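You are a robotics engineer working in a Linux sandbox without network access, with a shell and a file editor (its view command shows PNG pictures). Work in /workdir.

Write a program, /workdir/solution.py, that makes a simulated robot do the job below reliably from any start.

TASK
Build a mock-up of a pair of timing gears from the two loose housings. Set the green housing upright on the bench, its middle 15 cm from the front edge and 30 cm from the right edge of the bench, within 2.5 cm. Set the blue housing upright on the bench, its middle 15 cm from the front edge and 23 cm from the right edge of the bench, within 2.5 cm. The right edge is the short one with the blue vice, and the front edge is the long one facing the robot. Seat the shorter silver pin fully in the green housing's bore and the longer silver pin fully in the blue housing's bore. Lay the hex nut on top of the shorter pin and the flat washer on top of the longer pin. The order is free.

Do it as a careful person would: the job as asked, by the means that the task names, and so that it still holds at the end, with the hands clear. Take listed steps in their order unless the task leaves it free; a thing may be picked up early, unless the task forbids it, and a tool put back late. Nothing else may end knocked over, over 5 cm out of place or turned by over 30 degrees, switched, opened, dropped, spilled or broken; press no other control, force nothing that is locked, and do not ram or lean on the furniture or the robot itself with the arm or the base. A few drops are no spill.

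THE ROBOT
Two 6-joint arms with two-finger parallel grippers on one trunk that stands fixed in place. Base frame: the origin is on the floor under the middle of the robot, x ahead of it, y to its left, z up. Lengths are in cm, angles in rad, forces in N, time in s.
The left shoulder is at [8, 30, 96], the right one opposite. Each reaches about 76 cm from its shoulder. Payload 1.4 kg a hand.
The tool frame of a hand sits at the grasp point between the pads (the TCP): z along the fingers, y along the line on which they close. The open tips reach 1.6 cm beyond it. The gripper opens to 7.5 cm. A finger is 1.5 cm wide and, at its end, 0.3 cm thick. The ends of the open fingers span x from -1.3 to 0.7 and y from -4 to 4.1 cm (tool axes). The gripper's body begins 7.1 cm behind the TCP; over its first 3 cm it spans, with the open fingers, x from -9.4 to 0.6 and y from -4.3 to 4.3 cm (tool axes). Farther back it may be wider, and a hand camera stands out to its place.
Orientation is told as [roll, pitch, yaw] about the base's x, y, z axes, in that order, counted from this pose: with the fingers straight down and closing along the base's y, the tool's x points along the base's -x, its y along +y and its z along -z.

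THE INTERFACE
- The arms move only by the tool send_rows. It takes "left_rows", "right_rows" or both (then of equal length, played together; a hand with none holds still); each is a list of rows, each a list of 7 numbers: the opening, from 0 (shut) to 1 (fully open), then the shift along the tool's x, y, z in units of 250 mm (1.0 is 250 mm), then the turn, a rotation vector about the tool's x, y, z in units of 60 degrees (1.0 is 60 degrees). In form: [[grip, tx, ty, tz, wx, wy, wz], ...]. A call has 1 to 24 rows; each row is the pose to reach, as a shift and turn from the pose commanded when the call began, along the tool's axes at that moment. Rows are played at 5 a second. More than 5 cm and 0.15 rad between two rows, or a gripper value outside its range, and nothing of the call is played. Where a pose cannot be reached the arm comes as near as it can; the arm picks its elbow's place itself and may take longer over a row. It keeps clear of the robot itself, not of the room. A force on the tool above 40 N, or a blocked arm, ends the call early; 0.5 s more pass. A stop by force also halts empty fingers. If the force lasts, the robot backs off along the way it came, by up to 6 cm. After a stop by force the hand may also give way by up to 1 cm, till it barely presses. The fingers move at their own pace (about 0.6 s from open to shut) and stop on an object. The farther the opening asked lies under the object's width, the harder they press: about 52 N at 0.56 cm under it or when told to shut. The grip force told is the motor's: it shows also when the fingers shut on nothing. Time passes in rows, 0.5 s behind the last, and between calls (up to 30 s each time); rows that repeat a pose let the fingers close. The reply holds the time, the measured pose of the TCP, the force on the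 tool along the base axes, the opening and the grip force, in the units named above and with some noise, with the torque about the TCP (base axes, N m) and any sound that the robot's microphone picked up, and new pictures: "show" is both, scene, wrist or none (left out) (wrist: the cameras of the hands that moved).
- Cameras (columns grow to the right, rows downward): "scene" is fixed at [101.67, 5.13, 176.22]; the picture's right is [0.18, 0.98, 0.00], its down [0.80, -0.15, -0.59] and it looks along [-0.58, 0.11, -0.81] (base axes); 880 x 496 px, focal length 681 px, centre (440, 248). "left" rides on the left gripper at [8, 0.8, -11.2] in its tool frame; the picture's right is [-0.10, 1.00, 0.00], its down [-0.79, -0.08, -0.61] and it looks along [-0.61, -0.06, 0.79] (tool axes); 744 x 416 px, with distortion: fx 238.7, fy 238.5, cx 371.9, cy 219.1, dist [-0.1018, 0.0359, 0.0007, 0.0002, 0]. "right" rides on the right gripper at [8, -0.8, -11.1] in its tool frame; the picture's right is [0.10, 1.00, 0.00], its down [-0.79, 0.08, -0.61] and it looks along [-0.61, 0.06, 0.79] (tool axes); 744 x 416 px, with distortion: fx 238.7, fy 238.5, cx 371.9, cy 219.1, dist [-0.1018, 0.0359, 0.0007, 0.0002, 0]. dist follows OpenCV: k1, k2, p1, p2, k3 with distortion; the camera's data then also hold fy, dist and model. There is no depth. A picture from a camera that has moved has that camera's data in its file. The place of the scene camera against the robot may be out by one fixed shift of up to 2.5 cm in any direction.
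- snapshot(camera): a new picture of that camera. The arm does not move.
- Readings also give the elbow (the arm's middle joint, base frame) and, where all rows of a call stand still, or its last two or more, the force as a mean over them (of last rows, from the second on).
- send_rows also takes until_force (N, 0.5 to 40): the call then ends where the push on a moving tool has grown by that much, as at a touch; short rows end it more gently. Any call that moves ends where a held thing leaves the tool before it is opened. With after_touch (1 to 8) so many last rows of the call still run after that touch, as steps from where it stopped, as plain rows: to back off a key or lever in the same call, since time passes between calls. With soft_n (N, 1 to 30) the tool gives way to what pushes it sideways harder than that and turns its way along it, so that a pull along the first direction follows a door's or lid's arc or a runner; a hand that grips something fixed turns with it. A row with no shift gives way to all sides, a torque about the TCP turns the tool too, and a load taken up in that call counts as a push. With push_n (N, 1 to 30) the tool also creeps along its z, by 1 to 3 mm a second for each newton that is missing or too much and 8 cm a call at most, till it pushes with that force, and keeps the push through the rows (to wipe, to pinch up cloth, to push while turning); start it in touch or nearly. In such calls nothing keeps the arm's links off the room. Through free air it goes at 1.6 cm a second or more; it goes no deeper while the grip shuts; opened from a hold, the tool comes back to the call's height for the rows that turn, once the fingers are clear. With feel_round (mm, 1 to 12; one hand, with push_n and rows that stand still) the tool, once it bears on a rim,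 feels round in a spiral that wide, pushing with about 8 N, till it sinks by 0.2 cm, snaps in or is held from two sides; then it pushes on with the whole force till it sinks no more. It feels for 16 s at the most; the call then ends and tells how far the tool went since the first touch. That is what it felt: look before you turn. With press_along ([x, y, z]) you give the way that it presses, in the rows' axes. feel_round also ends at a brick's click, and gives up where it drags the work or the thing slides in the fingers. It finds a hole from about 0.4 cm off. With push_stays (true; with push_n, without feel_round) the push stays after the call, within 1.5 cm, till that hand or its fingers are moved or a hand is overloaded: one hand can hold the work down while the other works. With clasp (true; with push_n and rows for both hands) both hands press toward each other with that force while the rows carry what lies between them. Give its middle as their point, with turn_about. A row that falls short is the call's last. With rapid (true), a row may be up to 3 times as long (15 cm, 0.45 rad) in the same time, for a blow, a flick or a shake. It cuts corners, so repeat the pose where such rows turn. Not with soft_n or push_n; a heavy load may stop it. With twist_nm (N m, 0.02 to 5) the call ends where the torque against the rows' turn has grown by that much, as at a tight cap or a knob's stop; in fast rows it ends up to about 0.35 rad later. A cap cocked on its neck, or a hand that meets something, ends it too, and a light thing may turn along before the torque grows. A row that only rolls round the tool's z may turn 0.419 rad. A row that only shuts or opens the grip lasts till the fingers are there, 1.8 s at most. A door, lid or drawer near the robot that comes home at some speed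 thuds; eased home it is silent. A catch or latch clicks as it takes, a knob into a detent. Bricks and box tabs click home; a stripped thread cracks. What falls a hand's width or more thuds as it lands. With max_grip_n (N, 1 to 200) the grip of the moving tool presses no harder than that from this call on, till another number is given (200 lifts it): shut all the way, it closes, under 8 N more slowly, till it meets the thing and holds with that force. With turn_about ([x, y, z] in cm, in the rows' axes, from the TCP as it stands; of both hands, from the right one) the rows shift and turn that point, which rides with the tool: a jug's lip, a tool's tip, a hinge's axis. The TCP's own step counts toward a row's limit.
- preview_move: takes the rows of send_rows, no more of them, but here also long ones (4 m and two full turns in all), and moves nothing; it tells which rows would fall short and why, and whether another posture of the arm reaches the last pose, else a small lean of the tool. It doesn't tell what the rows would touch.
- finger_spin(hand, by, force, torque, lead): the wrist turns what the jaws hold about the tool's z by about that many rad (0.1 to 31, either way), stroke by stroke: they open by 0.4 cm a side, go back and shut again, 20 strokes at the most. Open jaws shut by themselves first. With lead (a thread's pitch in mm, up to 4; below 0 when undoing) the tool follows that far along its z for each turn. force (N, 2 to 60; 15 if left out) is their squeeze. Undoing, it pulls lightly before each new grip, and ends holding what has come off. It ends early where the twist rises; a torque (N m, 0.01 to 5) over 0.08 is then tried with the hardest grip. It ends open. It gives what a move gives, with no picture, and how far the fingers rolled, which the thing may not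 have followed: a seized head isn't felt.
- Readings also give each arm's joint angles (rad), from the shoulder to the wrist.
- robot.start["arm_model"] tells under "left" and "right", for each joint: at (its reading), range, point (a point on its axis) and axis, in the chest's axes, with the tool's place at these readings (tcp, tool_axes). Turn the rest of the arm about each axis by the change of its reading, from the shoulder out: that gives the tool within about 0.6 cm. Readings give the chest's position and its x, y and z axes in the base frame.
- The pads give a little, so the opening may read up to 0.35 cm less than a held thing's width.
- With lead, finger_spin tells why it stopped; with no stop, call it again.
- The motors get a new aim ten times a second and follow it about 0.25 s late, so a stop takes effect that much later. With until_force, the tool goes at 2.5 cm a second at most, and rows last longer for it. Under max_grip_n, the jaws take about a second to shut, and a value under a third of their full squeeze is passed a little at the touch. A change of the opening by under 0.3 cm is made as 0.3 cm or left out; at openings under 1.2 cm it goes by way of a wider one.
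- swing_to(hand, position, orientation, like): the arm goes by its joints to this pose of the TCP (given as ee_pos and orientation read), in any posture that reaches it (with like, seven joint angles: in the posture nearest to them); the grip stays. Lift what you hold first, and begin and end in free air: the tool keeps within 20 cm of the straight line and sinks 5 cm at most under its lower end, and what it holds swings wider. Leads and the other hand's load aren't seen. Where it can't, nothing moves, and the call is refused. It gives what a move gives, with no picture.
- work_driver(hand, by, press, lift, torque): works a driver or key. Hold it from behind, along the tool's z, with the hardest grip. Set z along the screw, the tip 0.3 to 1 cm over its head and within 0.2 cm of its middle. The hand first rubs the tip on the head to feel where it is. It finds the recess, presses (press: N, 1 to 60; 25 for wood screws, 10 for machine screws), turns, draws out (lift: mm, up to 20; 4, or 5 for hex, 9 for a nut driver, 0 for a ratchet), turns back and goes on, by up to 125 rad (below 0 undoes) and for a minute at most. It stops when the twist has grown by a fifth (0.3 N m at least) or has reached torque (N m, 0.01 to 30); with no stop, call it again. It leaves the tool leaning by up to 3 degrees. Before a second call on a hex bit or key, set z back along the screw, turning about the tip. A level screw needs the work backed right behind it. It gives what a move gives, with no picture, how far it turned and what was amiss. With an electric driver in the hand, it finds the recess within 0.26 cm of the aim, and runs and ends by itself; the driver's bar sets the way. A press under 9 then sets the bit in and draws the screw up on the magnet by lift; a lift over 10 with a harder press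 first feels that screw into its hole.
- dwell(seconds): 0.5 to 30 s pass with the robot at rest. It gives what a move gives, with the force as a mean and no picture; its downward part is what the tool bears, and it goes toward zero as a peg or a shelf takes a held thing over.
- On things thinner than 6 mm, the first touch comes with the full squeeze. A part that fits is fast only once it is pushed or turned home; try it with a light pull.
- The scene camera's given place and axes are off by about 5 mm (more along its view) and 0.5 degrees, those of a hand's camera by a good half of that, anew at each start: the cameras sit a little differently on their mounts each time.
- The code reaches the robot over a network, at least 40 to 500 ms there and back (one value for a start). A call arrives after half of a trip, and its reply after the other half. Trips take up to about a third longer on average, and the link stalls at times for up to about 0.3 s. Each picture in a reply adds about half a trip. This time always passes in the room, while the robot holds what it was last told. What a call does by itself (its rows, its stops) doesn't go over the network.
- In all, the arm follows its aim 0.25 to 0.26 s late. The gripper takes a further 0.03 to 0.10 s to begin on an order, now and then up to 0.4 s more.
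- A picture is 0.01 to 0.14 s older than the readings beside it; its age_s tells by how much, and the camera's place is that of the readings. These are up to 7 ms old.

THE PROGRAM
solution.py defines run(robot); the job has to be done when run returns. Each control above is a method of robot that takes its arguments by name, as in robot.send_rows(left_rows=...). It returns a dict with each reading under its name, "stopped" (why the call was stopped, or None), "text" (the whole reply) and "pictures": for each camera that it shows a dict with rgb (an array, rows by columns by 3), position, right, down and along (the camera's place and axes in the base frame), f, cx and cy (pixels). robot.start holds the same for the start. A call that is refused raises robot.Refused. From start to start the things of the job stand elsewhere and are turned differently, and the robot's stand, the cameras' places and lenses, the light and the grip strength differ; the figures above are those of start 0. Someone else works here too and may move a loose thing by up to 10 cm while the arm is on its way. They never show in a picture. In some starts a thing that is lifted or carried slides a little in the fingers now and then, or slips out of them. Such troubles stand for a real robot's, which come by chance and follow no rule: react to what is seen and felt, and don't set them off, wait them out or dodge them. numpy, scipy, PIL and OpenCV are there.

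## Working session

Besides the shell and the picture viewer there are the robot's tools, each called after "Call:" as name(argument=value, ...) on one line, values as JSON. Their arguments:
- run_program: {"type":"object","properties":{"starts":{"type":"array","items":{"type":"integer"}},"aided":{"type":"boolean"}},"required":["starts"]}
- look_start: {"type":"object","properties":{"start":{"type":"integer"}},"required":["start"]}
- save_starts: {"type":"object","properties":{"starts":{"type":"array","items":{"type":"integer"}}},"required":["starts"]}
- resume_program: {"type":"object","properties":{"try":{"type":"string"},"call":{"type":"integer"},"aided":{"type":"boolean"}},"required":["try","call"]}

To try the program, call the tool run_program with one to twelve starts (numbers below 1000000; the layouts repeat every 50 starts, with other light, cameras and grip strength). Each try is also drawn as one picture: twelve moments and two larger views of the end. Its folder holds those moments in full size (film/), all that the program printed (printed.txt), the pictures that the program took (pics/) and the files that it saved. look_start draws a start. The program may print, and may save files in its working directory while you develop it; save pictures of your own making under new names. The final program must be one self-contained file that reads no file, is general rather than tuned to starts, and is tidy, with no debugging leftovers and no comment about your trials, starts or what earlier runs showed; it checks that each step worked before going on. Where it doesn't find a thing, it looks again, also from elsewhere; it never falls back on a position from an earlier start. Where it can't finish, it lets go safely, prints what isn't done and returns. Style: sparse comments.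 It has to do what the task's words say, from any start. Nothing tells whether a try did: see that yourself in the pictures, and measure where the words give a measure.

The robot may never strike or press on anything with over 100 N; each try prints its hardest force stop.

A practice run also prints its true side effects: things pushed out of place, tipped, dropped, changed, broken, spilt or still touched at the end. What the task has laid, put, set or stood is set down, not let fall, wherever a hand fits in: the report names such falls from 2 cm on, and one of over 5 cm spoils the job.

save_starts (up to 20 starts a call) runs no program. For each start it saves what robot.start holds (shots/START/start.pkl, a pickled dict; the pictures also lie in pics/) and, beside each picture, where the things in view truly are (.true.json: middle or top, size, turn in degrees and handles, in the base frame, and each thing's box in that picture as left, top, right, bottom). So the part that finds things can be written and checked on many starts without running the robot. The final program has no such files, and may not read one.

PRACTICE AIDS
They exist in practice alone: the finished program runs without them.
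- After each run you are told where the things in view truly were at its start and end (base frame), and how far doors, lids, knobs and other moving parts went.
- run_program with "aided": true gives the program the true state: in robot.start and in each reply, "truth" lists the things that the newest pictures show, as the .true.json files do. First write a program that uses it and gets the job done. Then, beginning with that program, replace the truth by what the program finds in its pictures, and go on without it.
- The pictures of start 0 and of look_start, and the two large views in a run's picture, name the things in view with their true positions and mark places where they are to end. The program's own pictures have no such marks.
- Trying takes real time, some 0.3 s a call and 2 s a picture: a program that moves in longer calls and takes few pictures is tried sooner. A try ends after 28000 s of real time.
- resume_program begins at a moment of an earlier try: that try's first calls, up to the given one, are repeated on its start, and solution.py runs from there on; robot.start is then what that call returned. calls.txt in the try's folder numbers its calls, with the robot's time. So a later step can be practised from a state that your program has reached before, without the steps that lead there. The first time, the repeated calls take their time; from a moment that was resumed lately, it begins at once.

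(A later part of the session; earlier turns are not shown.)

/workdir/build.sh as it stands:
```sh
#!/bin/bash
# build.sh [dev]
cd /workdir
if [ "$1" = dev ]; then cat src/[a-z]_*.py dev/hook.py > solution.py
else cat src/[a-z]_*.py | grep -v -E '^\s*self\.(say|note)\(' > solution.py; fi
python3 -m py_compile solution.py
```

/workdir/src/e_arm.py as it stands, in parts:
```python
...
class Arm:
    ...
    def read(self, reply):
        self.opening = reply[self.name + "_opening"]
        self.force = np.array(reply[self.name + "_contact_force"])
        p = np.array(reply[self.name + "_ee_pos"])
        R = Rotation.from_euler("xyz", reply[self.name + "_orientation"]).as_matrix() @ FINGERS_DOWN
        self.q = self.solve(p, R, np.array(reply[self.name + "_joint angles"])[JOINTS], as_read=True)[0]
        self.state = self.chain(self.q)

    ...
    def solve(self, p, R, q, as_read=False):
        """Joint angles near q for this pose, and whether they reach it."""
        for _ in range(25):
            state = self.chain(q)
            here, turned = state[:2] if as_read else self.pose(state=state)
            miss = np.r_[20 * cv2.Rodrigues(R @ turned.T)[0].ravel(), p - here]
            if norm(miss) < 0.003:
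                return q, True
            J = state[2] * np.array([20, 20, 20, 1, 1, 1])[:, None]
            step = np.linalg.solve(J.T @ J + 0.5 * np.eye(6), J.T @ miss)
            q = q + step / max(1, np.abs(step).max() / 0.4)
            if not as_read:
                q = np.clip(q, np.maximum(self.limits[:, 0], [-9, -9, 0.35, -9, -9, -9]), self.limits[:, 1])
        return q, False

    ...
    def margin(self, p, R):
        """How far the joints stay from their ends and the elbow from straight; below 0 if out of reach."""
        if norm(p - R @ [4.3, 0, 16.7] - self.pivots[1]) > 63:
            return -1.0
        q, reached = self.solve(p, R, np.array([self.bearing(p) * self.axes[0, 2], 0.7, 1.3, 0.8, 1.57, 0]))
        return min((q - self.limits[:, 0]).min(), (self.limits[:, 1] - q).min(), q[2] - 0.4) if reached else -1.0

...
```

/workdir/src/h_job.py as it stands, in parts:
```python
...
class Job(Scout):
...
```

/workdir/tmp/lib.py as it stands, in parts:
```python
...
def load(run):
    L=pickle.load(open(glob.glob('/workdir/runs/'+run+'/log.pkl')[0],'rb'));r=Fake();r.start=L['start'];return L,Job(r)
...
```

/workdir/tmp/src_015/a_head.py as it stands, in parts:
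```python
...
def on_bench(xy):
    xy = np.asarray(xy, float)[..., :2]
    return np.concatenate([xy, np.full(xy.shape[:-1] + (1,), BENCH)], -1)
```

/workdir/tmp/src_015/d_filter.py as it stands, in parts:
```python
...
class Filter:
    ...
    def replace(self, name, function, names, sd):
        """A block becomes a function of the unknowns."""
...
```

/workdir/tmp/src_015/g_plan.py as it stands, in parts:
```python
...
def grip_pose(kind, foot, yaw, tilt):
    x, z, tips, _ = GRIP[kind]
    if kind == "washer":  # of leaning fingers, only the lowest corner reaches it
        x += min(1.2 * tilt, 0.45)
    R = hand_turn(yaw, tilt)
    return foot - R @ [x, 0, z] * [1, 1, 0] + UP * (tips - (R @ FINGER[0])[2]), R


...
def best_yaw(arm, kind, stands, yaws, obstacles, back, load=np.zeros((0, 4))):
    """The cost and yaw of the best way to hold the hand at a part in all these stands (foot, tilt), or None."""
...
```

```bash
cd /workdir && cat src/b_view.py src/c_find.py; cat dev/hook.py; cat tmp/t2.py
```

```text
# ---------------------------------------------------------------- pictures

def sample(image, uv):
    flat = uv.reshape(-1, 2).astype(np.float32)
    count = len(flat)
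    flat = np.pad(flat, ((0, 512 - count % 512), (0, 0))).reshape(-1, 512, 2)
    out = cv2.remap(image, flat, None, cv2.INTER_LINEAR, borderMode=cv2.BORDER_REPLICATE)
    return out.reshape(-1, *image.shape[2:])[:count].reshape(*uv.shape[:-1], *image.shape[2:])


def blur(image, sigma):
    return cv2.GaussianBlur(image, (0, 0), sigma)


def normals(uv):
    t = unit(np.gradient(uv, axis=-2))
    return np.stack([t[..., 1], -t[..., 0]], -1)


class View:
    """A picture with its lens, its pose (eye, axes) and a field of edge directions."""

    def __init__(self, picture):
        self.eye = np.array(picture["position"], float)
        told = np.array([picture["right"], picture["down"], picture["along"]]).T
        self.axes = Rotation.from_matrix(told).as_matrix()
        self.focal = np.array([picture["f"], picture.get("fy", picture["f"])])
        self.centre = np.array([picture["cx"], picture["cy"]]) - 0.5
        self.dist = np.array(picture.get("dist", np.zeros(5)), float)
        self.rgb = blur(picture["rgb"].astype(np.float32), 0.6)
        self.hand = None
        self.solids = {}
        log = np.log(self.rgb + 25)
        gx, gy = (cv2.Sobel(log, cv2.CV_32F, dx, 1 - dx, ksize=3, scale=1 / 8) for dx in (1, 0))
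        xx, yy, xy = (blur((a * b).mean(2), 0.7) for a, b in ((gx, gx), (gy, gy), (gx, gy)))
        self.noise = float(np.sqrt(np.percentile(xx + yy, 30)))
        floor = (2.2 * self.noise) ** 2 + 0.006 ** 2
        self.field = np.dstack([xx - yy, 2 * xy, xx + yy]) / (xx + yy + floor)[..., None]

    def lens(self, local):
        z = np.maximum(local[..., 2], 1e-3)
        x, y = np.clip(local[..., 0] / z, -3, 3), np.clip(local[..., 1] / z, -3, 3)
        k1, k2, p1, p2, k3 = self.dist
        r2 = x * x + y * y
        gain = 1 + r2 * (k1 + r2 * (k2 + r2 * k3))
        u = x * gain + 2 * p1 * x * y + p2 * (r2 + 2 * x * x)
        v = y * gain + p1 * (r2 + 2 * y * y) + 2 * p2 * x * y
        return np.stack([u, v], -1) * self.focal + self.centre

    def project(self, points):
        return self.lens((points - self.eye) @ self.axes)

    def pixels(self, points):
        """Pixels to a cm at these points."""
        return self.focal[0] / norm(points - self.eye)

    def steepness(self, points):
        return unit(self.eye - points)[..., 2]

    def shows(self, points, but=None):
        """Which points are in the picture and hidden neither by the camera's hand nor by a known part."""
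        uv = self.project(points)
        seen = (uv > 3).all(-1) & (uv < np.array(self.rgb.shape[1::-1]) - 4).all(-1)
        if self.hand is not None:
            p, R, opening = self.hand
            for faces in hand_solids(opening):
                seen &= ~pierces((self.eye - p) @ R, (points - p) @ R, faces)
        for part, (p, R) in self.solids.items():
            if part is not but:
                radius, height = SIZE[part.kind]
                seen &= ~blocked((self.eye - p) @ R, (points - p) @ R, radius + 0.06, 0, height + 0.04)
        return seen

    def agreement(self, uv, n):
        """Per piece of outline: 1 where the picture has an edge along it, -1 across it, else 0."""
        f = sample(self.field, uv)
        return (f[..., 0] * (n[..., 0] ** 2 - n[..., 1] ** 2) + f[..., 1] * 2 * n[..., 0] * n[..., 1]).mean(-1)

    def snap(self, uv, reach):
        """Moves each piece of outline onto the nearest edge; gives it with its normals and contrast."""
        n = normals(uv)
        t = np.arange(-reach - 0.75, reach + 0.76, 0.25)
        profile = sample(self.rgb, uv[:, :, None] + t[:, None] * n[:, :, None]).mean(1)
        slope = np.sqrt(((profile[:, 4:] - profile[:, :-4]) ** 2).mean(-1))
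        t = t[3:-3]
        before, here, after = slope[:, :-2], slope[:, 1:-1], slope[:, 2:]
        peaks = here * ((here >= before) & (here >= after))
        best = np.argmax(peaks * np.exp(-(t / reach) ** 2), 1)
        at = np.arange(len(uv)), best
        bend = np.minimum(before[at] - 2 * here[at] + after[at], -1e-9)
        offset = t[best] + 0.125 * np.clip((before[at] - after[at]) / bend, -1, 1)
        return uv + offset[:, None, None] * n, n, peaks[at] / (profile.mean((1, 2)) + 25)


# ---------------------------------------------------------------- outlines (pieces of 4 points)

def arc(radius, z, start, end, pieces):
    a = (start + (end - start) * (np.arange(4 * pieces) + 0.5) / (4 * pieces)).reshape(pieces, 4)
    return np.stack([radius * np.cos(a), radius * np.sin(a), np.full_like(a, z)], -1)


def ring(radius, z, pieces):
    return arc(radius, z, 0, 2 * np.pi, pieces)


def line(p, q, pieces):
    t = ((np.arange(4 * pieces) + 0.5) / (4 * pieces)).reshape(pieces, 4, 1)
    return np.array(p) * (1 - t) + np.array(q) * t


def blocked(eye, points, radius, z0, z1):
    """Whether an upright cylinder round the origin stands between the eye and the points."""
    d = points - eye
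    rise = np.where(np.abs(d[..., 2]) < 1e-6, 1e-6, d[..., 2])
    ta, tb = (z0 - eye[2]) / rise, (z1 - eye[2]) / rise
    lo, hi = np.maximum(np.minimum(ta, tb), 0), np.minimum(np.maximum(ta, tb), 1)
    nearest = np.clip(-(d[..., :2] @ eye[:2]) / ((d[..., :2] ** 2).sum(-1) + 1e-9), lo, hi)
    return (lo < hi) & (norm(eye[:2] + nearest[..., None] * d[..., :2]) < radius)


def pierces(eye, points, faces):
    """Whether the solid {x: faces[:, :3] @ x <= faces[:, 3]} stands between the eye and the points."""
    rate = (points - eye) @ faces[:, :3].T
    t = (faces[:, 3] - faces[:, :3] @ eye) / np.where(np.abs(rate) < 1e-6, 1e-6, rate)
    return np.where(rate <= -1e-6, t, 0).max(-1) < np.where(rate > -1e-6, t, 1).min(-1).clip(max=1)


def hand_solids(opening):
    inner = opening / 2 - 0.08
    solids = [np.array([[1, 0, 0, 1.0], [-1, 0, 0, 9.4], [0, 1, 0, 6.3], [0, -1, 0, 6.3], [0, 0, 1, -4.4]])]
    for side in (1, -1):
        solids.append(np.array([[1, 0, 0, 0.75], [0, 0, 1, 1.75], [0, -side, 0, -inner],
                                [0, side, 0.3, inner + 1.0], [-1, 0, 1, 2.3]]))
    return solids


def finger_outline(opening):
    """Both fingers as their hand's camera sees them, in the tool frame; the normals point inward."""
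    front = [(0.62, 1.68, -3.4), (0.62, 0.8, -1.4), (0.62, 0.46, 0.3), (0.62, 0.26, 1.5)]
    back = [(-0.49, 0.02, 1.6), (-0.86, 0.02, 1.2), (-1.49, 0.02, 0.5), (-2.1, 0.02, -0.3)]
    pieces = [line(p, q, 2) for edge in (front, back) for p, q in zip(edge, edge[1:])]
    one = np.vstack(pieces + [line((0.54, 0.18, 1.6), (0.54, 0.04, 1.6), 1)]) + [0, opening / 2, 0]
    return np.vstack([one, one[:, ::-1] * [1, -1, 1]])


def flange_outline(kind, eye):
    a, b, top = FLANGE
    corners = np.array([[a, -b], [a, b], [-a, b], [-a, -b], [a, -b]])
    out = []
    for i, (p, q) in enumerate(zip(corners, corners[1:])):
        along = unit(q - p)
        p, q = p + 0.8 * along, q - 0.8 * along
        if kind == "blue":  # one corner is chipped: leave out both that it may be
            p, q = p + 1.3 * along * (i % 2 == 0), q - 1.4 * along * (i % 2 == 1)
        z = 0.0 if (eye[:2] - p) @ [along[1], -along[0]] > 0 else top
        out.append(line([*p, z], [*q, z], 3))
    out = np.vstack(out)
    radius, height = SIZE[kind]
    return out[~blocked(eye, out, radius + 0.15, 0, height + 0.15).any(1)]


def outline(kind, eye, corners=True):
    """The edges of a part seen from eye, both in the part's frame (origin in the middle of its foot)."""
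    radius, height = SIZE[kind]
    if kind == "washer":
        return np.vstack([ring(radius, height, 10), ring(0.65, height, 6)])
    if kind == "nut":
        tips = [(0.93 * np.cos(a), 0.93 * np.sin(a), height - 0.05) for a in np.arange(7) * np.pi / 3]
        flats = [line(p, q, 2) for p, q in zip(tips, tips[1:])]
        return np.vstack([ring(0.42, height, 6)] + (flats if corners else [ring(radius, height - 0.05, 6)]))
    facing = np.arctan2(eye[1], eye[0])
    half = np.arccos(min(radius / (norm(eye[:2]) + 1e-9), 1))

    def flanks(z0, z1, pieces):
        feet = [radius * np.array([np.cos(a), np.sin(a)]) for a in (facing + half, facing - half)]
        return [line([*foot, z0], [*foot, z1], pieces) for foot in feet if half > 0.7]

    if kind in HOUSINGS:
        back = arc(radius, height - 0.05, facing + half, facing - half + 2 * np.pi, 5)
        out = [ring(BORE, height, 12), back] + flanks(0.9, height - 0.1, 1)
        return np.vstack(out + ([flange_outline(kind, eye)] if corners else []))
    out = flanks(0.2, height - 0.2, 4)
    for z, face_seen in ((height, eye[2] > height + 1), (0.0, eye[2] < -1)):
        if face_seen:
            out.append(ring(radius - 0.03, z, 10))
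        elif half > 0.7:
            out.append(arc(radius - 0.02, z, facing - half, facing + half, 5))
    return np.vstack(out or [ring(radius, height, 10)])


# ---------------------------------------------------------------- searching a picture

def edge_profile(view, axis, at, span):
    """How much of each bench-plane line {axis: at} over the span shows as an edge."""
    along = np.arange(*span, 0.4)
    best = np.zeros(len(at))
    for turn in np.radians([-1.5, -0.75, 0, 0.75, 1.5]):
        xy = np.empty((len(at), len(along), 2))
        xy[..., axis] = at[:, None] + turn * (along - along.mean())
        xy[..., 1 - axis] = along
        uv = view.project(on_bench(xy))
        seen = view.shows(on_bench(xy))
        agree = view.agreement(uv[:, :, None], normals(uv)[:, :, None])
        best = np.maximum(best, (agree * seen).sum(1) / np.maximum(seen.sum(1), 0.4 * len(along)))
    return blur(best[None], 1.0)[0]


def find_edge(views, axis, inside, span):
    """The straight edge that the most views agree on, going down the axis from inside the bench."""
    at = np.arange(inside, inside - 30, -0.1)
    profiles = np.array([edge_profile(view, axis, at, span) for view in views])
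    votes = cv2.dilate(profiles, np.ones((1, 19))) > 0.45
    if votes.sum(0).max() < min(len(views), 2):
        return None
    first = np.argmax(votes.sum(0))
    near = slice(max(first - 9, 0), first + 19)
    return at[near][np.argmax(profiles[votes[:, first], near], 1)].mean()


def tinted(rgb, kind):
    r, g, b = np.moveaxis(rgb + 10, -1, 0)
    if kind == "green":
        return (g > 1.3 * r) & (b > 1.12 * r) & (g > 1.05 * b)
    return (b > 1.25 * g) & (b > 1.25 * r) & (g < 1.2 * r)


def likeness(view, kind, spots, R=np.eye(3), but=None, edges_only=False):
    """How well the part, turned by R and with its foot at each of the nearby spots, fits the picture."""
    radius, height = SIZE[kind]

    def place(points):
        return spots[:, None, None] + points @ R.T

    def colours(points):
        return sample(view.rgb, view.project(place(points)))

    def shades(*radii, z=height):
        return np.log(colours(np.vstack([ring(r, z, 3) for r in radii])) + 10).mean(-1).reshape(len(spots), -1)

    def visible_mean(values, points, least):
        seen = view.shows(place(points)[:, :, 1], but)
        return (values * seen).sum(1) / np.maximum(seen.sum(1), least * seen.shape[1])

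    edges = outline(kind, (view.eye - spots.mean(0)) @ R, corners=False)
    uv = view.project(place(edges))
    agreement = view.agreement(uv, normals(uv[len(uv) // 2]))
    score = visible_mean(agreement, edges, 0.4 if edges_only else 0.7)
    if kind == "washer" and spots[:, 2].mean() > BENCH + 3:  # the bare pin has the same rim, but no hole
        score = np.minimum(score, visible_mean(agreement[:, -6:], edges[-6:], 0.4))
    if kind in HOUSINGS:
        body = np.vstack([ring(radius - 0.2, height, 6), ring(2.2, 0.4, 4)])
        colour = visible_mean(tinted(colours(body), kind).mean(-1), body, 0.4)
        return 0.5 * score + 0.5 * colour - tinted(colours(ring(5.0, 0.5, 6)), kind).mean((1, 2))
    if edges_only:
        return score
    outside = shades(1.9 if kind in RINGS else 2.2, z=0.2)
    around = np.median(outside, 1)[:, None]
    face = shades(0.75 * radius) - around
    if kind in PINS:
        busy = sample(view.field[..., 2], view.project(place(ring(0.3, height, 1)))).mean((1, 2))
        return score - 0.15 * busy - np.clip(-np.median(face, 1) - 0.25, 0, 0.5)
    score -= 1.5 * np.clip(np.percentile(np.abs(outside - around), 65, axis=1) - 0.04, 0, 0.25)
    hole = (shades(0.1) - around).mean(1)
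    if kind == "nut":
        face = np.median(face, 1)
        return score + 0.7 * np.clip(np.maximum(face, 0) / 2 - hole - 0.72, -0.7, 0.1) - 2 * np.clip(-face, 0, 0.3)
    darkest = np.percentile(shades(0.1, 0.25, 0.45, 0.65, 0.9) - around, 15, axis=1)
    score -= 2 * np.clip(-darkest - 0.2, 0, 0.3) + 2 * np.clip(hole - 0.05, 0, 0.3)
    return score + 0.5 * np.clip(np.percentile(face, 20, axis=1), 0, 0.2)


def scan(view, kind, low, high):
    """Scores of the upright part at the spots of a grid on the bench."""
    step = 0.4 if kind in HOUSINGS else 0.2
    tile = grid(np.arange(0, 4, step), np.arange(0, 4, step))
    spots, scores = [np.zeros((0, 3))], [np.zeros(0)]
    for corner in grid(np.arange(low[0], high[0], 4), np.arange(low[1], high[1], 4)):
        some = on_bench(corner + tile)
        top = some + UP * SIZE[kind][1]
        some = some[view.shows(top) & (view.pixels(top) * view.steepness(top) > (2.4 if kind in RINGS else 1.2))]
        if kind in HOUSINGS and len(some):
            rims = some[:, None] + ring(SIZE[kind][0] - 0.2, SIZE[kind][1], 2).reshape(-1, 3)
            some = some[tinted(sample(view.rgb, view.project(rims)), kind).any(1)]
        if len(some):
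            spots.append(some)
            scores.append(likeness(view, kind, some))
    return np.vstack(spots), np.concatenate(scores)


def best_turn(view, kind, p, R):
    """R turned about the part's axis so that the flange or the nut's flats fit the picture."""
    turns = [R @ rot(UP * a) for a in np.radians(np.arange(0, 60 if kind == "nut" else 180, 4))]
    scores = []
    for turn in turns:
        eye = (view.eye - p) @ turn
        points = p + (outline(kind, eye) if kind == "nut" else flange_outline(kind, eye)) @ turn.T
        uv = view.project(points)
        scores.append((view.agreement(uv, normals(uv)) * view.shows(points[:, 1])).sum())
    return turns[np.argmax(scores)]


# ======== dev hook
import pickle, copy, traceback, time
np.set_printoptions(precision=2, suppress=True, linewidth=200)
TN={'spare bearing housing':'green','chipped bearing housing':'blue','short aluminium pin':'short','aluminium pin':'long','nut':'nut','washer':'washer'}
class Tap:
    def __init__(s, robot):
        s.r=robot; s.start=robot.start; s.Refused=robot.Refused; s.calls=[]; s.truth={}; s.npic=0; s.take(s.start)
    def take(s, rep):
        for t in rep.get('truth') or []:
            if t['name'] in TN: s.truth[TN[t['name']]]=t
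        s.last=rep
    def __getattr__(s, name):
        def call(**kw):
            rep=getattr(s.r,name)(**kw); s.take(rep)
            small={k:v for k,v in rep.items() if k not in('pictures','truth')}
            s.calls.append((name,kw,small,{k:(t['centre'],t.get('tilt'),t.get('yaw')) for k,t in s.truth.items()}))
            if rep['stopped']: OUT.append('   !! stopped call %d: %s'%(len(s.calls),rep['stopped']))
            return rep
        return call
OUT=[];LOOKS=[];EVENTS=[]
def _say(s,*a):
    t=s.robot.truth; extra=''
    if a[0]=='edges': NOTES.append('edges %s %s'%a[1:]); return
    if NOTES: OUT.append('     also '+' '.join(NOTES)); NOTES.clear()
    if a[0] in('TROUBLE','slipped'): EVENTS.append(' '.join(map(str,a[1:3])) if a[0]=='TROUBLE' else 'SLIP')
    cur=getattr(s,'_cur',None)
    if cur and t and cur in t and a[0] not in('plan','find'):
        c=np.array(t[cur]['centre'],float)
        ref=np.array(t[GOES_ON[cur]]['centre'],float) if cur in GOES_ON else np.zeros(3)
        extra=' | T %s z%.2f tilt %s'%((c-ref)[:2],c[2]-82-SIZE[cur][1]/2,t[cur].get('tilt'))
    OUT.append('%d '%len(s.robot.calls)+' '.join('%.2f'%x if isinstance(x,float) else str(x) for x in a)+extra)
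World.say=_say
def _rel(s,pin,yaw):
    p,R=s.pose(pin);o=rot(UP*yaw)[:,0];h=s.below(pin)[0]
    return (p-1.25*unit(o-R[:,2]*(o@R[:,2]))+1.25*o-s.place(h)-UP*SIZE[h.kind][1])@rot(UP*yaw)
Job.rel=_rel
_take=Job.take
def take(s,part,*a,**k):
    s._cur=part.kind; return _take(s,part,*a,**k)
Job.take=take
NOTES=[]
World.note=lambda s,p,tag,sc,su:NOTES.append('%s%s %.2f/%.1f'%(p.kind[:2],tag,sc,su))
_look=World.look
def state(s):
    def plain(o): return {k:(v.name if isinstance(v,Arm) else v) for k,v in o.__dict__.items() if k not in('estimate','robot')}
    return copy.deepcopy(dict(est=s.estimate.__dict__,arms=[plain(a) for a in s.arms],parts=[plain(p) for p in s.parts.values()]))
def look(s,arm=None,targets=(),edges=False):
    if NOTES: OUT.append('     also '+' '.join(NOTES)); NOTES.clear()
    st=state(s); p0=arm.pose()[0] if arm else 0
    v=_look(s,arm,targets,edges)
    pic=s.robot.last['pictures'][arm.name if arm else 'scene']
    LOOKS.append(dict(state=st,arm=arm and arm.name,targets=[t.kind for t in targets],edges=edges,call=len(s.robot.calls),truth=copy.deepcopy(s.robot.truth),pic={**pic,'rgb':cv2.imencode('.png',pic['rgb'])[1]},rep={k:x for k,x in s.robot.last.items() if k not in('pictures','truth')}))
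    OUT.append('     L%d %s %s jump %s'%(len(LOOKS)-1,arm.name[0] if arm else 's',' '.join(NOTES),arm.pose()[0]-p0 if arm else '')); NOTES.clear()
    return v
World.look=look
MOVES=[]
def _wrap(name):
    f=getattr(Arm,name)
    def g(s,a,*k):
        p0=s.pose()[0];r=f(s,a,*k);want=p0+a if name=='nudge' else a[-1][0]
        MOVES.append((name,len(s.robot.calls),want-p0,s.pose()[0]-want,s.bearing(p0)));return r
    setattr(Arm,name,g)
for _n in('follow','shift','nudge'): _wrap(_n)
_run=run
def run(robot):
    tap=Tap(robot);t0=time.process_time()
    try: _run(tap)
    except Exception:
        OUT.append(traceback.format_exc()); print(OUT[-1][-400:])
    st={k:v for k,v in robot.start.items()}
    pickle.dump(dict(start=st,calls=tap.calls,looks=LOOKS,moves=MOVES),open('log.pkl','wb'))
    open('out.txt','w').write('\n'.join(OUT)+'\n')
    T=tap.truth
    if len(T)==6:
        b=[t for t in robot.start['truth'] if 'bench' in t['name']][0]['top'];c={k:np.array(t['centre'],float) for k,t in T.items()}
        print(' '.join('%s %.1f'%(k,norm(c[k][:2]-[b[0]-14,b[1]-60]-FROM_EDGES[k])) for k in HOUSINGS),' '.join('%s %.1f z%.1f'%(k,norm((c[k]-c[o])[:2]),c[k][2]-82) for k,o in GOES_ON.items()))
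    print('looks',len(LOOKS),'cpu %.0f'%(time.process_time()-t0),EVENTS)
exec(open('/workdir/tmp/lib.py').read())
run=sys.argv[1];a,b=int(sys.argv[2]),int(sys.argv[3])
L,W=load(run)
for c in commands(L,W):
    if a<=c['i']<=b:
        arm=[x for x in W.arms if x.name==c['arm']][0];p=arm.chain(c['q'])[0];pc=arm.chain(c['Q'][-1])[0]
        print(c['i'],len(c['Q']),'p',p,'cmd-act',pc-p,'F',np.array(c['rep'][arm.name+'_contact_force']),'q',c['q'][1:4],'Q',c['Q'][-1][1:4],'STOP' if c['rep']['stopped'] else '')
```

```bash
cd /workdir && ls runs | tail -20; ls runs/016_start10; grep -n -i -E "stop|force" runs/016_start10/calls.txt | head -30; python3 - <<'E'
import pickle
s=pickle.load(open('shots/0/start.pkl','rb'))
import numpy as np
np.set_printoptions(precision=3,suppress=True)
m=s['arm_model']['left']
for k,v in m.items(): print(k, np.array(v))
E
```

```text
012_start4
012_start5
012_start6
012_start7
012_start8
013_start0
013_start6
014_start0
015_start1
015_start2
015_start4
015_start5
015_start6
015_start7
015_start8
015_start9
016_start10
016_start11
016_start12
016_start4
calls.txt
film
film.png
log.pkl
out.txt
pics
printed.txt
solution.py
at [ 0.006  0.084  0.     1.533  1.515  1.564 -0.004]
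range [[-2.583  3.019]
 [-1.536  2.059]
 [ 0.     0.   ]
 [ 0.035  3.054]
 [-1.536  1.536]
 [ 0.035  3.107]
 [-2.059  2.059]]
point [[ 6.   30.   -4.09]
 [ 8.   29.99  0.  ]
 [ 8.   29.99  0.  ]
 [10.21 29.97 26.31]
 [34.95 29.82 31.18]
 [38.98 29.8  23.82]
 [35.06 29.8  20.26]]
axis [[ 0.     0.    -1.   ]
 [ 0.006  1.     0.   ]
 [ 0.     0.     0.   ]
 [ 0.006  1.     0.   ]
 [ 0.006  1.     0.   ]
 [ 1.    -0.006  0.01 ]
 [-0.01   0.007  1.   ]]
slides [False False False False False False False]
tcp [30.79 29.76  7.11]
tool_axes [[-1.     0.01  -0.01 ]
 [ 0.01   1.    -0.007]
 [ 0.01  -0.007 -1.   ]]
```

```bash
cd /workdir && grep -n -E "plan|stopped|TROUBLE" runs/016_start10/out.txt; sed -n '/plan long/,+40p' runs/016_start10/out.txt | head -90
```

```text
32:35 plan blue None right [20.  14.8 30.9  0. ] cost 0.18
33:35 plan blue None right [20.  14.8 30.9  0. ] cost 0.18
50:60 plan green None left [ 15.   -15.66 -29.04   0.  ] cost 0.13
51:60 plan green None left [ 15.   -15.66 -29.04   0.  ] cost 0.13
62:81 plan long None left [ 45.   -16.94 -36.06   0.  ] cost 1.71
63:81 plan long None left [ 45.   -16.94 -36.06   0.  ] cost 1.71
67:85 plan long None left [ 45.   -17.05 -36.2    0.  ] cost 1.74
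70:   !! stopped call 88: stopped in row 4 (left hand): the force on the tool passed its limit at 40 N (the readings are from after the stop); the commanded pose is now the measured one
72:90 plan long None left [ 45.    -6.71 -35.73   0.  ] cost 1.70
78:   !! stopped call 102: stopped in row 7 (left hand): the force on the tool passed its limit at 40 N (the readings are from after the stop); the commanded pose is now the measured one
79:102 TROUBLE long it met something on the way | T [12.5  3.4] z0.05 tilt 1
81:   !! stopped call 103: stopped in row 3 (left hand): the force on the tool passed its limit at 40 N (the readings are from after the stop); the commanded pose is now the measured one
82:   !! stopped call 105: stopped in row 1 (left hand): the force on the tool passed its limit at 40 N (the readings are from after the stop); the commanded pose is now the measured one
83:   !! stopped call 106: stopped in row 5 (left hand): the force on the tool passed its limit at 40 N (the readings are from after the stop); the commanded pose is now the measured one
84:   !! stopped call 107: stopped in row 5 (left hand): the force on the tool passed its limit at 40 N (the readings are from after the stop); the commanded pose is now the measured one
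88:111 plan short None left [ 20.     0.3  -29.36   0.  ] cost 0.18
89:111 plan short None left [ 20.     0.3  -29.36   0.  ] cost 0.18
107:147 plan long None right [45.   18.15 31.16  0.  ] cost 1.62
108:147 plan long None right [45.   18.15 31.16  0.  ] cost 1.62
112:152 plan long None right [45.   18.17 31.18  0.  ] cost 1.61
117:161 plan long None right [45.  18.2 31.2  0. ] cost 1.62
142:211 plan nut None left [ 20.   320.73 -29.13   0.  ] cost 0.23
143:211 plan nut None left [ 20.   320.73 -29.13   0.  ] cost 0.23
156:233 plan washer None right [10.   32.58 31.34 15.  ] cost 0.73
81 plan long None left [ 45.   -16.94 -36.06   0.  ] cost 1.71
81 plan long None left [ 45.   -16.94 -36.06   0.  ] cost 1.71
     L30 l lo 0.13/2.3 jump [0. 0. 0.]
83 find long
     L31 l bl 0.84/3.6 gr 0.79/1.9 lo 0.82/1.8 jump [-0.58 -0.5  -0.26]
85 plan long None left [ 45.   -17.05 -36.2    0.  ] cost 1.74
     L32 l lo 0.41/5.2 jump [0. 0. 0.]
87 find long
   !! stopped call 88: stopped in row 4 (left hand): the force on the tool passed its limit at 40 N (the readings are from after the stop); the commanded pose is now the measured one
     L33 l bl 0.79/5.4 lo 0.91/4.8 jump [ 0.05 -0.1   0.46]
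90 plan long None left [ 45.    -6.71 -35.73   0.  ] cost 1.70
     L34 l lo 0.17/4.2 jump [0. 0. 0.]
     L35 l lo 0.75/4.8 jump [-0.06  0.02 -0.53]
100 at [ 0.12  0.08 -0.27] | T [13.3  3. ] z-0.05 tilt 0
101 grip 2.39 | T [13.3  3. ] z0.05 tilt 1
101 leg 9 1.60 | T [13.3  3. ] z0.05 tilt 1
   !! stopped call 102: stopped in row 7 (left hand): the force on the tool passed its limit at 40 N (the readings are from after the stop); the commanded pose is now the measured one
102 TROUBLE long it met something on the way | T [12.5  3.4] z0.05 tilt 1
102 leg 14 1.40 | T [12.5  3.4] z0.05 tilt 1
   !! stopped call 103: stopped in row 3 (left hand): the force on the tool passed its limit at 40 N (the readings are from after the stop); the commanded pose is now the measured one
   !! stopped call 105: stopped in row 1 (left hand): the force on the tool passed its limit at 40 N (the readings are from after the stop); the commanded pose is now the measured one
   !! stopped call 106: stopped in row 5 (left hand): the force on the tool passed its limit at 40 N (the readings are from after the stop); the commanded pose is now the measured one
   !! stopped call 107: stopped in row 5 (left hand): the force on the tool passed its limit at 40 N (the readings are from after the stop); the commanded pose is now the measured one
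     L36 s bl 0.76/2.3 gr 0.91/0.4 sh 0.82/1.0 nu 0.65/0.5 wa 0.46/0.6 edges [-0.    0.03] [9 4] jump 
109 find long
     L37 l bl 0.87/4.5 gr 0.87/3.9 lo 0.86/0.7 nu 0.84/3.1 wa 0.81/0.8 jump [-0.37  0.22 -0.55]
111 plan short None left [ 20.     0.3  -29.36   0.  ] cost 0.18
111 plan short None left [ 20.     0.3  -29.36   0.  ] cost 0.18
     L38 l bl 0.74/1.9 gr 0.82/0.4 lo 0.78/1.7 sh 0.81/2.4 nu 0.66/0.0 jump [ 0.18 -0.31  0.11]
     L39 l gr 0.81/1.5 lo 0.76/1.9 sh 0.78/1.1 jump [-0.08 -0.17  0.01]
119 at [-0.07  0.03 -0.14] | T [-0.9 25.4] z0.00 tilt 0
120 grip 2.38 | T [-0.9 25.5] z0.00 tilt 0
120 leg 16 1.40 | T [-0.9 25.5] z0.00 tilt 0
123 leg 7 2.16 | T [-0.3  8.4] z1.30 tilt 0
     L40 l bl 0.93/2.5 gr 0.82/0.4 sh 0.76/0.9 nu 0.85/1.0 wa 0.63/0.6 jump [0.2  0.22 0.15]
     L41 l bl 0.79/2.2 gr 0.90/2.5 sh 0.86/0.6 nu 0.84/2.1 wa 0.68/0.6 jump [-0.37  0.06 -0.36]
     L42 l bl 0.83/2.8 gr 0.89/0.5 sh 0.85/0.6 nu 0.84/1.2 wa 0.68/0.6 jump [ 0.   -0.17  0.13]
134 hover [ 0.43 -0.08  0.26] | T [-0.2  0.3] z2.40 tilt 15
135 dip [ 0.37  0.05 -0.19] | T [-0.3  0.3] z2.00 tilt 15
138 swept [-0.55 -0.05 -0.87] | T [-0.3  0.2] z1.30 tilt 12
139 upright [ 0.2  -0.05 -1.26] | T [0. 0.] z0.90 tilt 3
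147 plan long None right [45.   18.15 31.16  0.  ] cost 1.62
147 plan long None right [45.   18.15 31.16  0.  ] cost 1.62
     L45 r lo 0.20/1.5 jump [0. 0. 0.]
149 find long
     L46 l bl 0.83/2.5 lo 0.83/0.1 sh 0.79/1.2 jump [ 0.23 -0.05  0.26]
152 plan long None right [45.   18.17 31.18  0.  ] cost 1.61
     L47 r lo 0.54/4.5 jump [ 0.12 -0.01  0.85]
     L48 r lo 0.55/6.3 nu 0.39/7.5 jump [0. 0. 0.]
157 find long
     L49 l bl 0.86/3.3 lo 0.82/0.1 jump [ 0.22 -0.03  0.23]
161 plan long None right [45.  18.2 31.2  0. ] cost 1.62
     L50 r lo 0.64/4.4 nu 0.71/2.8 jump [-0.43 -0.32 -0.45]
     L51 r lo 0.55/1.6 nu 0.68/1.7 jump [-0.07 -0.13  0.05]
172 at [-0.1   0.14  0.32] | T [12.4  3.5] z-0.05 tilt 0
173 grip 2.39 | T [12.3  3.6] z0.05 tilt 0
173 leg 8 1.60 | T [12.3  3.6] z0.05 tilt 0
176 leg 4 2.96 | T [4.3 0.8] z0.35 tilt 2
     L52 r bl 0.88/3.5 gr 0.75/1.2 lo 0.85/2.2 sh 0.75/1.4 wa 0.71/3.2 jump [0.14 0.2  0.52]
     L53 r bl 0.74/3.3 gr 0.70/1.4 lo 0.80/0.1 sh 0.62/2.9 wa 0.88/2.8 jump [-0.23  0.1   0.31]
     L54 r bl 0.65/1.0 gr 0.61/0.1 lo 0.73/0.1 sh 0.63/0.9 wa 0.84/1.6 jump [-0.06  0.01  0.05]
185 hover [ 0.45 -0.01  0.15] | T [0.1 0.1] z2.55 tilt 13
188 dip [ 0.59 -0.15 -0.15] | T [0.3 0.1] z2.35 tilt 13
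191 swept [ 0.06  0.03 -0.38] | T [-0.3 -0.1] z2.15 tilt 14
192 upright [ 0.54 -0.07 -0.13] | T [0.3 0.1] z2.35 tilt 2
     L55 r bl 0.90/0.3 gr 0.75/1.9 lo 0.87/0.4 sh 0.72/0.6 wa 0.69/0.5 jump [0.02 0.08 0.25]
     L56 r bl 0.72/2.0 gr 0.69/0.2 lo 0.78/0.1 sh 0.61/1.8 wa 0.84/2.0 jump [-0.14  0.09  0.06]
     L57 r bl 0.63/1.1 gr 0.63/1.0 lo 0.76/0.1 sh 0.66/0.4 wa 0.86/0.1 jump [0.02 0.12 0.01]
199 hover [0.52 0.03 0.23] | T [-0.1  0. ] z2.65 tilt 13
201 dip [ 0.62 -0.08 -0.19] | T [0. 0.] z2.25 tilt 13
202 swept [-0.19 -0.02 -0.56] | T [-0.5 -0.3] z1.85 tilt 13
203 upright [-0.35  0.1  -1.68] | T [0.1 0.1] z0.55 tilt 1
206 down [0.   0.   0.14] | T [0.1 0. ] z0.05 tilt 1
     L58 r bl 0.82/0.9 gr 0.75/1.8 lo 0.54/1.2 sh 0.72/1.5 wa 0.77/0.9 jump [-0.02  0.21  0.18]
209 left [ 0.05 -0.08  0.  ] True | T [0.1 0. ] z-0.05 tilt 0
     L59 s bl 0.67/0.2 gr 0.78/0.4 lo 0.55/0.6 sh 0.39/0.5 nu 0.66/0.5 wa 0.44/0.3 edges [0.07 0.02] [9 4] jump 
211 plan nut None left [ 20.   320.73 -29.13   0.  ] cost 0.23
211 plan nut None left [ 20.   320.73 -29.13   0.  ] cost 0.23
     L60 l bl 0.70/1.3 gr 0.83/0.6 lo 0.64/0.7 sh 0.70/0.6 nu 0.80/0.5 wa 0.54/0.7 jump [0.18 0.04 0.06]
     L61 l bl 0.68/1.7 gr 0.83/0.8 nu 0.81/1.3 jump [0.06 0.01 0.1 ]
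217 at [-0.14  0.02  0.08] | T [3.6 6.5] z0.00 tilt 0
218 grip 1.56 | T [3.5 6.5] z0.10 tilt 0
```

```bash
cd /workdir && python3 tmp/t2.py 016_start10 81 108; python3 tmp/t2.py 016_start10 147 176
```

```text
82 19 p [64.13 -2.46 93.53] cmd-act [-0.22  0.19 -1.71] F [-13.1   8.7  -1.6] q [1.1  0.55 0.58] Q [1.14 0.53 0.61] 
84 7 p [59.55  0.23 93.54] cmd-act [0.06 0.09 1.08] F [-4.   2.2 -2.6] q [1.01 0.61 0.82] Q [1.   0.59 0.83] 
86 8 p [64.41 -1.81 92.15] cmd-act [-0.02 -0.14 -0.12] F [-10.4   6.7  -2.8] q [1.13 0.54 0.59] Q [1.14 0.52 0.61] 
88 9 p [62.97 -0.97 87.84] cmd-act [ 0.36 -0.71  7.6 ] F [ 5.  -3.9 -1.9] q [1.2  0.5  0.69] Q [1.03 0.61 0.61] STOP
89 7 p [60.13  0.24 96.6 ] cmd-act [-0.15  0.17 -1.42] F [11.1 -6.7  1.7] q [0.98 0.58 0.82] Q [1.   0.58 0.83] 
91 9 p [64.27 -1.84 93.96] cmd-act [-0.5   0.32 -3.13] F [-10.5   6.6  -2.3] q [1.13 0.5  0.63] Q [1.17 0.5  0.65] 
93 8 p [63.9  -1.96 90.57] cmd-act [-0.44 -0.04 -0.85] F [12.3 -8.1 -0.6] q [1.11 0.64 0.53] Q [1.1  0.68 0.51] 
95 7 p [64.52 -2.35 89.97] cmd-act [-0.65  0.4  -2.95] F [-11.8   8.3  -0.6] q [1.17 0.55 0.55] Q [1.21 0.55 0.57] 
96 3 p [64.44 -1.99 89.45] cmd-act [-0.68  0.25 -3.02] F [ 0.3  0.3 -0.3] q [1.19 0.52 0.58] Q [1.22 0.55 0.58] 
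97 3 p [64.6  -2.52 89.57] cmd-act [-0.78  0.17 -3.16] F [-9.1  5.2  0. ] q [1.2  0.5  0.57] Q [1.22 0.55 0.56] 
98 3 p [64.06 -1.91 87.55] cmd-act [-0.42  0.32 -1.56] F [-4.5  2.7 -1.9] q [1.21 0.55 0.57] Q [1.23 0.55 0.59] 
99 10 p [64.37 -2.6  90.54] cmd-act [-0.41 -0.01 -1.15] F [10.7 -7.   1.1] q [1.17 0.54 0.56] Q [1.17 0.57 0.55] 
100 8 p [64.48 -2.16 88.89] cmd-act [-0.52  0.58 -2.92] F [-12.8   7.3  -1.6] q [1.17 0.59 0.52] Q [1.21 0.6  0.54] 
101 1 p [64.51 -2.17 88.98] cmd-act [-0.55  0.59 -3.01] F [-9.7  5.4 -0.4] q [1.18 0.57 0.54] Q [1.21 0.6  0.54] 
102 7 p [64.29 -2.08 89.33] cmd-act [-0.    0.24 -0.94] F [-10.2   5.7  -3.6] q [1.2 0.5 0.6] Q [1.25 0.43 0.65] STOP
103 7 p [63.91 -2.05 87.85] cmd-act [-0.67  0.7  -1.72] F [11.3 -6.8  0.5] q [1.21 0.52 0.6 ] Q [1.31 0.36 0.74] STOP
104 6 p [64.11 -2.12 89.  ] cmd-act [-0.61  0.31 -2.59] F [-18.6  12.3   0.2] q [1.2  0.52 0.6 ] Q [1.26 0.46 0.66] 
105 1 p [63.35 -1.6  85.96] cmd-act [ 0.15 -0.21  0.45] F [10.1 -5.7 -2.4] q [1.25 0.5  0.64] Q [1.26 0.46 0.66] STOP
106 10 p [62.73 -1.07 85.92] cmd-act [-0.92 -0.38  3.26] F [-13.9   9.5  -2.6] q [1.22 0.53 0.66] Q [1.18 0.48 0.75] STOP
107 11 p [62.24 -1.08 86.06] cmd-act [-2.84  1.61  7.25] F [-6.5  5.7 -1.1] q [1.24 0.48 0.72] Q [0.98 0.69 0.77] STOP
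108 19 p [28.97 32.71 99.73] cmd-act [-0.53 -0.1  -0.42] F [3.5 0.2 2. ] q [-0.17  1.9   1.22] Q [-0.17  1.91  1.23] 
148 19 p [63.67 -0.89 90.06] cmd-act [-0.31 -0.15 -0.76] F [2.7 1.5 1.8] q [1.17 0.48 0.73] Q [1.15 0.55 0.7 ] 
150 19 p [ 27.17 -33.3   99.98] cmd-act [-0.44 -0.11  0.12] F [ 2.2 -0.1  1.4] q [-0.12  1.85  1.34] Q [-0.13  1.85  1.35] 
151 17 p [58.78  0.8  93.9 ] cmd-act [ 0.04 -0.13 -0.8 ] F [-7.1  4.6 -2. ] q [0.9  0.81 0.71] Q [0.93 0.78 0.73] 
153 17 p [28.76 32.91 99.43] cmd-act [-0.27  0.09 -0.  ] F [2.9 0.1 1.9] q [-0.18  1.92  1.2 ] Q [-0.18  1.91  1.22] 
154 19 p [63.59 -0.91 90.5 ] cmd-act [-0.34 -0.17 -1.3 ] F [3.4 1.1 3.7] q [1.17 0.47 0.75] Q [1.14 0.57 0.69] 
156 9 p [63.1  -0.74 87.  ] cmd-act [-0.06  0.09 -0.12] F [-1.9 -1.2  1.1] q [1.1  0.74 0.54] Q [1.1  0.75 0.53] 
158 7 p [62.92 -0.84 89.07] cmd-act [-0.15  0.1   0.56] F [-3.6 -2.  -1.8] q [1.13 0.58 0.69] Q [1.11 0.6  0.69] 
159 19 p [ 27.05 -33.29  99.79] cmd-act [-0.47 -0.08  0.13] F [1.8 0.7 1.2] q [-0.13  1.87  1.33] Q [-0.14  1.87  1.34] 
160 17 p [58.79  0.79 94.17] cmd-act [-0.04 -0.11 -1.14] F [-14.    8.4  -3.5] q [0.91 0.79 0.73] Q [0.93 0.78 0.73] 
162 17 p [28.7  32.99 99.36] cmd-act [-0.25 -0.03 -0.04] F [ 3.3 -0.7  2.4] q [-0.18  1.92  1.2 ] Q [-0.18  1.92  1.21] 
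163 19 p [63.62 -0.93 90.05] cmd-act [-0.45 -0.18 -1.18] F [2.8 2.4 2.2] q [1.15 0.52 0.71] Q [1.14 0.57 0.69] 
165 7 p [63.66 -0.47 87.66] cmd-act [-0.03  0.15  0.61] F [-9.5 -5.4 -1.7] q [1.15 0.62 0.61] Q [1.12 0.65 0.59] 
167 9 p [63.83 -0.44 85.57] cmd-act [-0.22 -0.2  -0.76] F [-0.6  0.8  1.4] q [1.17 0.66 0.55] Q [1.17 0.67 0.55] 
168 3 p [63.46 -0.42 85.74] cmd-act [-0.11  0.2   1.14] F [ 6.   4.1 -1.4] q [1.17 0.65 0.58] Q [1.13 0.67 0.57] 
169 3 p [63.9  -0.47 85.83] cmd-act [-0.11 -0.17  0.04] F [3.9 3.1 1. ] q [1.17 0.66 0.55] Q [1.15 0.67 0.55] 
170 3 p [63.46 -0.39 85.72] cmd-act [-0.15  0.1   1.26] F [ 7.1  3.9 -0.5] q [1.16 0.66 0.57] Q [1.13 0.67 0.57] 
171 3 p [63.73 -0.58 85.72] cmd-act [ 0.06 -0.16  0.8 ] F [5.  2.9 0.7] q [1.17 0.66 0.56] Q [1.14 0.67 0.56] 
172 3 p [63.46 -0.42 86.11] cmd-act [-0.13  0.05  0.92] F [6.4 4.3 0.4] q [1.17 0.63 0.6 ] Q [1.13 0.67 0.57] 
173 1 p [63.49 -0.43 86.1 ] cmd-act [-0.16  0.06  0.93] F [ 1.7  0.6 -0.5] q [1.17 0.63 0.6 ] Q [1.13 0.67 0.57] 
174 7 p [63.14 -0.43 86.31] cmd-act [-0.08  0.14  0.54] F [ 0.   0.1 -1.3] q [1.2  0.54 0.68] Q [1.18 0.57 0.66] 
175 3 p [63.08 -0.44 87.42] cmd-act [-0.03  0.15  0.79] F [9.9 5.2 0. ] q [1.23 0.44 0.76] Q [1.19 0.48 0.73] 
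176 12 p [55.53 -3.01 87.1 ] cmd-act [0.2  0.67 1.8 ] F [-3.7 -2.8 -3.6] q [0.72 1.41 0.26] Q [0.7  1.4  0.27] 
```

```bash
cd /workdir && cp -r src tmp/src_016 && python3 - <<'E'
import re
s=open('src/e_arm.py').read()
s=s.replace("[-9, -9, 0.35, -9, -9, -9]","[-9, -9, 0.5, -9, -9, -9]")
s=s.replace("""        return min((q - self.limits[:, 0]).min(), (self.limits[:, 1] - q).min(), q[2] - 0.4) if reached else -1.0""",
"""        return min(*(q - self.limits[:, 0]), *(self.limits[:, 1] - q), (q[2] - 0.55) / 2) if reached else -1.0""")
open('src/e_arm.py','w').write(s)
E
./build.sh dev; cat tmp/lib.py; cat > tmp/reach.py <<'E'
exec(open('/workdir/tmp/lib.py').read())
L,W=load('016_start10')
import pickle
class R: start=pickle.load(open('/workdir/shots/0/start.pkl','rb'))
J=Job(R)
arm=J.arms[1]
for kind in('long','washer'):
  for r in range(44,73,2):
    out=[]
    for t in range(10,61,5):
        foot=on_bench([6+r*np.cos(-.4),30+r*np.sin(-.4)])
        w=best_yaw(arm,kind,[(foot,np.radians(t))],[-.4],np.zeros((1,4)),200)
        if w:
            p,Rr=grip_pose(kind,foot,-.4,np.radians(t));q=arm.solve(p,Rr,np.array([.4,.7,1.3,.8,1.57,0]))[0]
            out.append((w[0]+(12 if kind=='washer' else 1.5)*np.radians(t)**2,t,q[2]))
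    print(kind,r,'none' if not out else 'tilt %d elbow %.2f'%min(out)[1:],[o[1] for o in out][:1],[o[1] for o in out][-1:])
E
python3 tmp/reach.py
```

```text
import pickle,json,sys,time,glob,copy
exec(''.join(open(f).read() for f in sorted(glob.glob('/workdir/src/[a-z]_*.py'))))
np.set_printoptions(precision=2,suppress=True,linewidth=220)
TN={'spare bearing housing':'green','chipped bearing housing':'blue','short aluminium pin':'short','aluminium pin':'long','nut':'nut','washer':'washer'}
NOTES=[]
World.say=lambda s,*a:NOTES.append(' '.join(map(str,a)))
World.note=lambda s,p,tag,sc,su:NOTES.append('%s%s %.2f/%.1f'%(p.kind[:2],tag,sc,su))
class Fake:
    def snapshot(s,camera): return dict(pictures={camera:s.pic})
def load(run):
    L=pickle.load(open(glob.glob('/workdir/runs/'+run+'/log.pkl')[0],'rb'));r=Fake();r.start=L['start'];return L,Job(r)
def picture(l): return {**l['pic'],'rgb':cv2.imdecode(l['pic']['rgb'],1)}
def restore(W,l):
    d=copy.deepcopy(l['state']);W.estimate.__dict__.update(d['est'])
    arms={a.name:a for a in W.arms}
    for a,s in zip(W.arms,d['arms']): a.__dict__.update(s)
    for p,s in zip(W.parts.values(),d['parts']):
        p.__dict__.update(s);p.holder=arms.get(p.holder)
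    return arms.get(l['arm'])
def relook(W,l):
    arm=restore(W,l);W.robot.pic=picture(l);return W.look(arm,[W.parts[k] for k in l['targets']],l['edges'])
def commands(L,W):
    out=[];cur={a.name:a.chain(a.q)[:2] for a in W.arms};qc={a.name:a.q.copy() for a in W.arms}
    for i,(name,kw,rep,T) in enumerate(L['calls']):
        for a in W.arms:
            rows=kw.get(a.name+'_rows')
            if not rows: continue
            p0,R0=cur[a.name];Q=[]
            for r in rows:
                p,R=p0+R0@np.array(r[1:4])*25,R0@rot(np.array(r[4:])*np.pi/3)
                qc[a.name]=a.solve(p,R,qc[a.name],as_read=True)[0];Q.append(qc[a.name])
            cur[a.name]=p,R;q0=a.q.copy();a.read(rep)
            if rep['stopped']: cur[a.name]=a.chain(a.q)[:2];qc[a.name]=a.q.copy()
            out.append(dict(i=i+1,arm=a.name,Q=np.array(Q),q0=q0,q=a.q.copy(),rep=rep,kw=kw,T=T))
    return out
long 44 tilt 10 elbow 1.30 [10] [55]
long 46 tilt 15 elbow 1.31 [10] [55]
long 48 tilt 20 elbow 1.33 [10] [55]
long 50 tilt 25 elbow 1.35 [15] [55]
long 52 tilt 25 elbow 1.20 [20] [55]
long 54 tilt 30 elbow 1.23 [25] [55]
long 56 tilt 35 elbow 1.25 [30] [55]
long 58 tilt 40 elbow 1.26 [30] [55]
long 60 tilt 40 elbow 1.10 [35] [55]
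long 62 tilt 45 elbow 1.11 [40] [55]
long 64 tilt 50 elbow 1.11 [45] [55]
long 66 tilt 55 elbow 1.10 [50] [55]
long 68 tilt 55 elbow 0.89 [55] [55]
long 70 none [] []
long 72 none [] []
washer 44 tilt 10 elbow 1.35 [10] [45]
washer 46 tilt 10 elbow 1.20 [10] [45]
washer 48 tilt 10 elbow 1.02 [10] [45]
washer 50 tilt 15 elbow 1.04 [15] [45]
washer 52 tilt 15 elbow 0.81 [15] [45]
washer 54 tilt 20 elbow 0.84 [20] [45]
washer 56 tilt 25 elbow 0.88 [25] [45]
washer 58 tilt 30 elbow 0.91 [30] [45]
washer 60 tilt 35 elbow 0.95 [35] [45]
washer 62 tilt 40 elbow 0.97 [40] [45]
washer 64 tilt 45 elbow 0.99 [45] [45]
washer 66 none [] []
washer 68 none [] []
washer 70 none [] []
washer 72 none [] []
```

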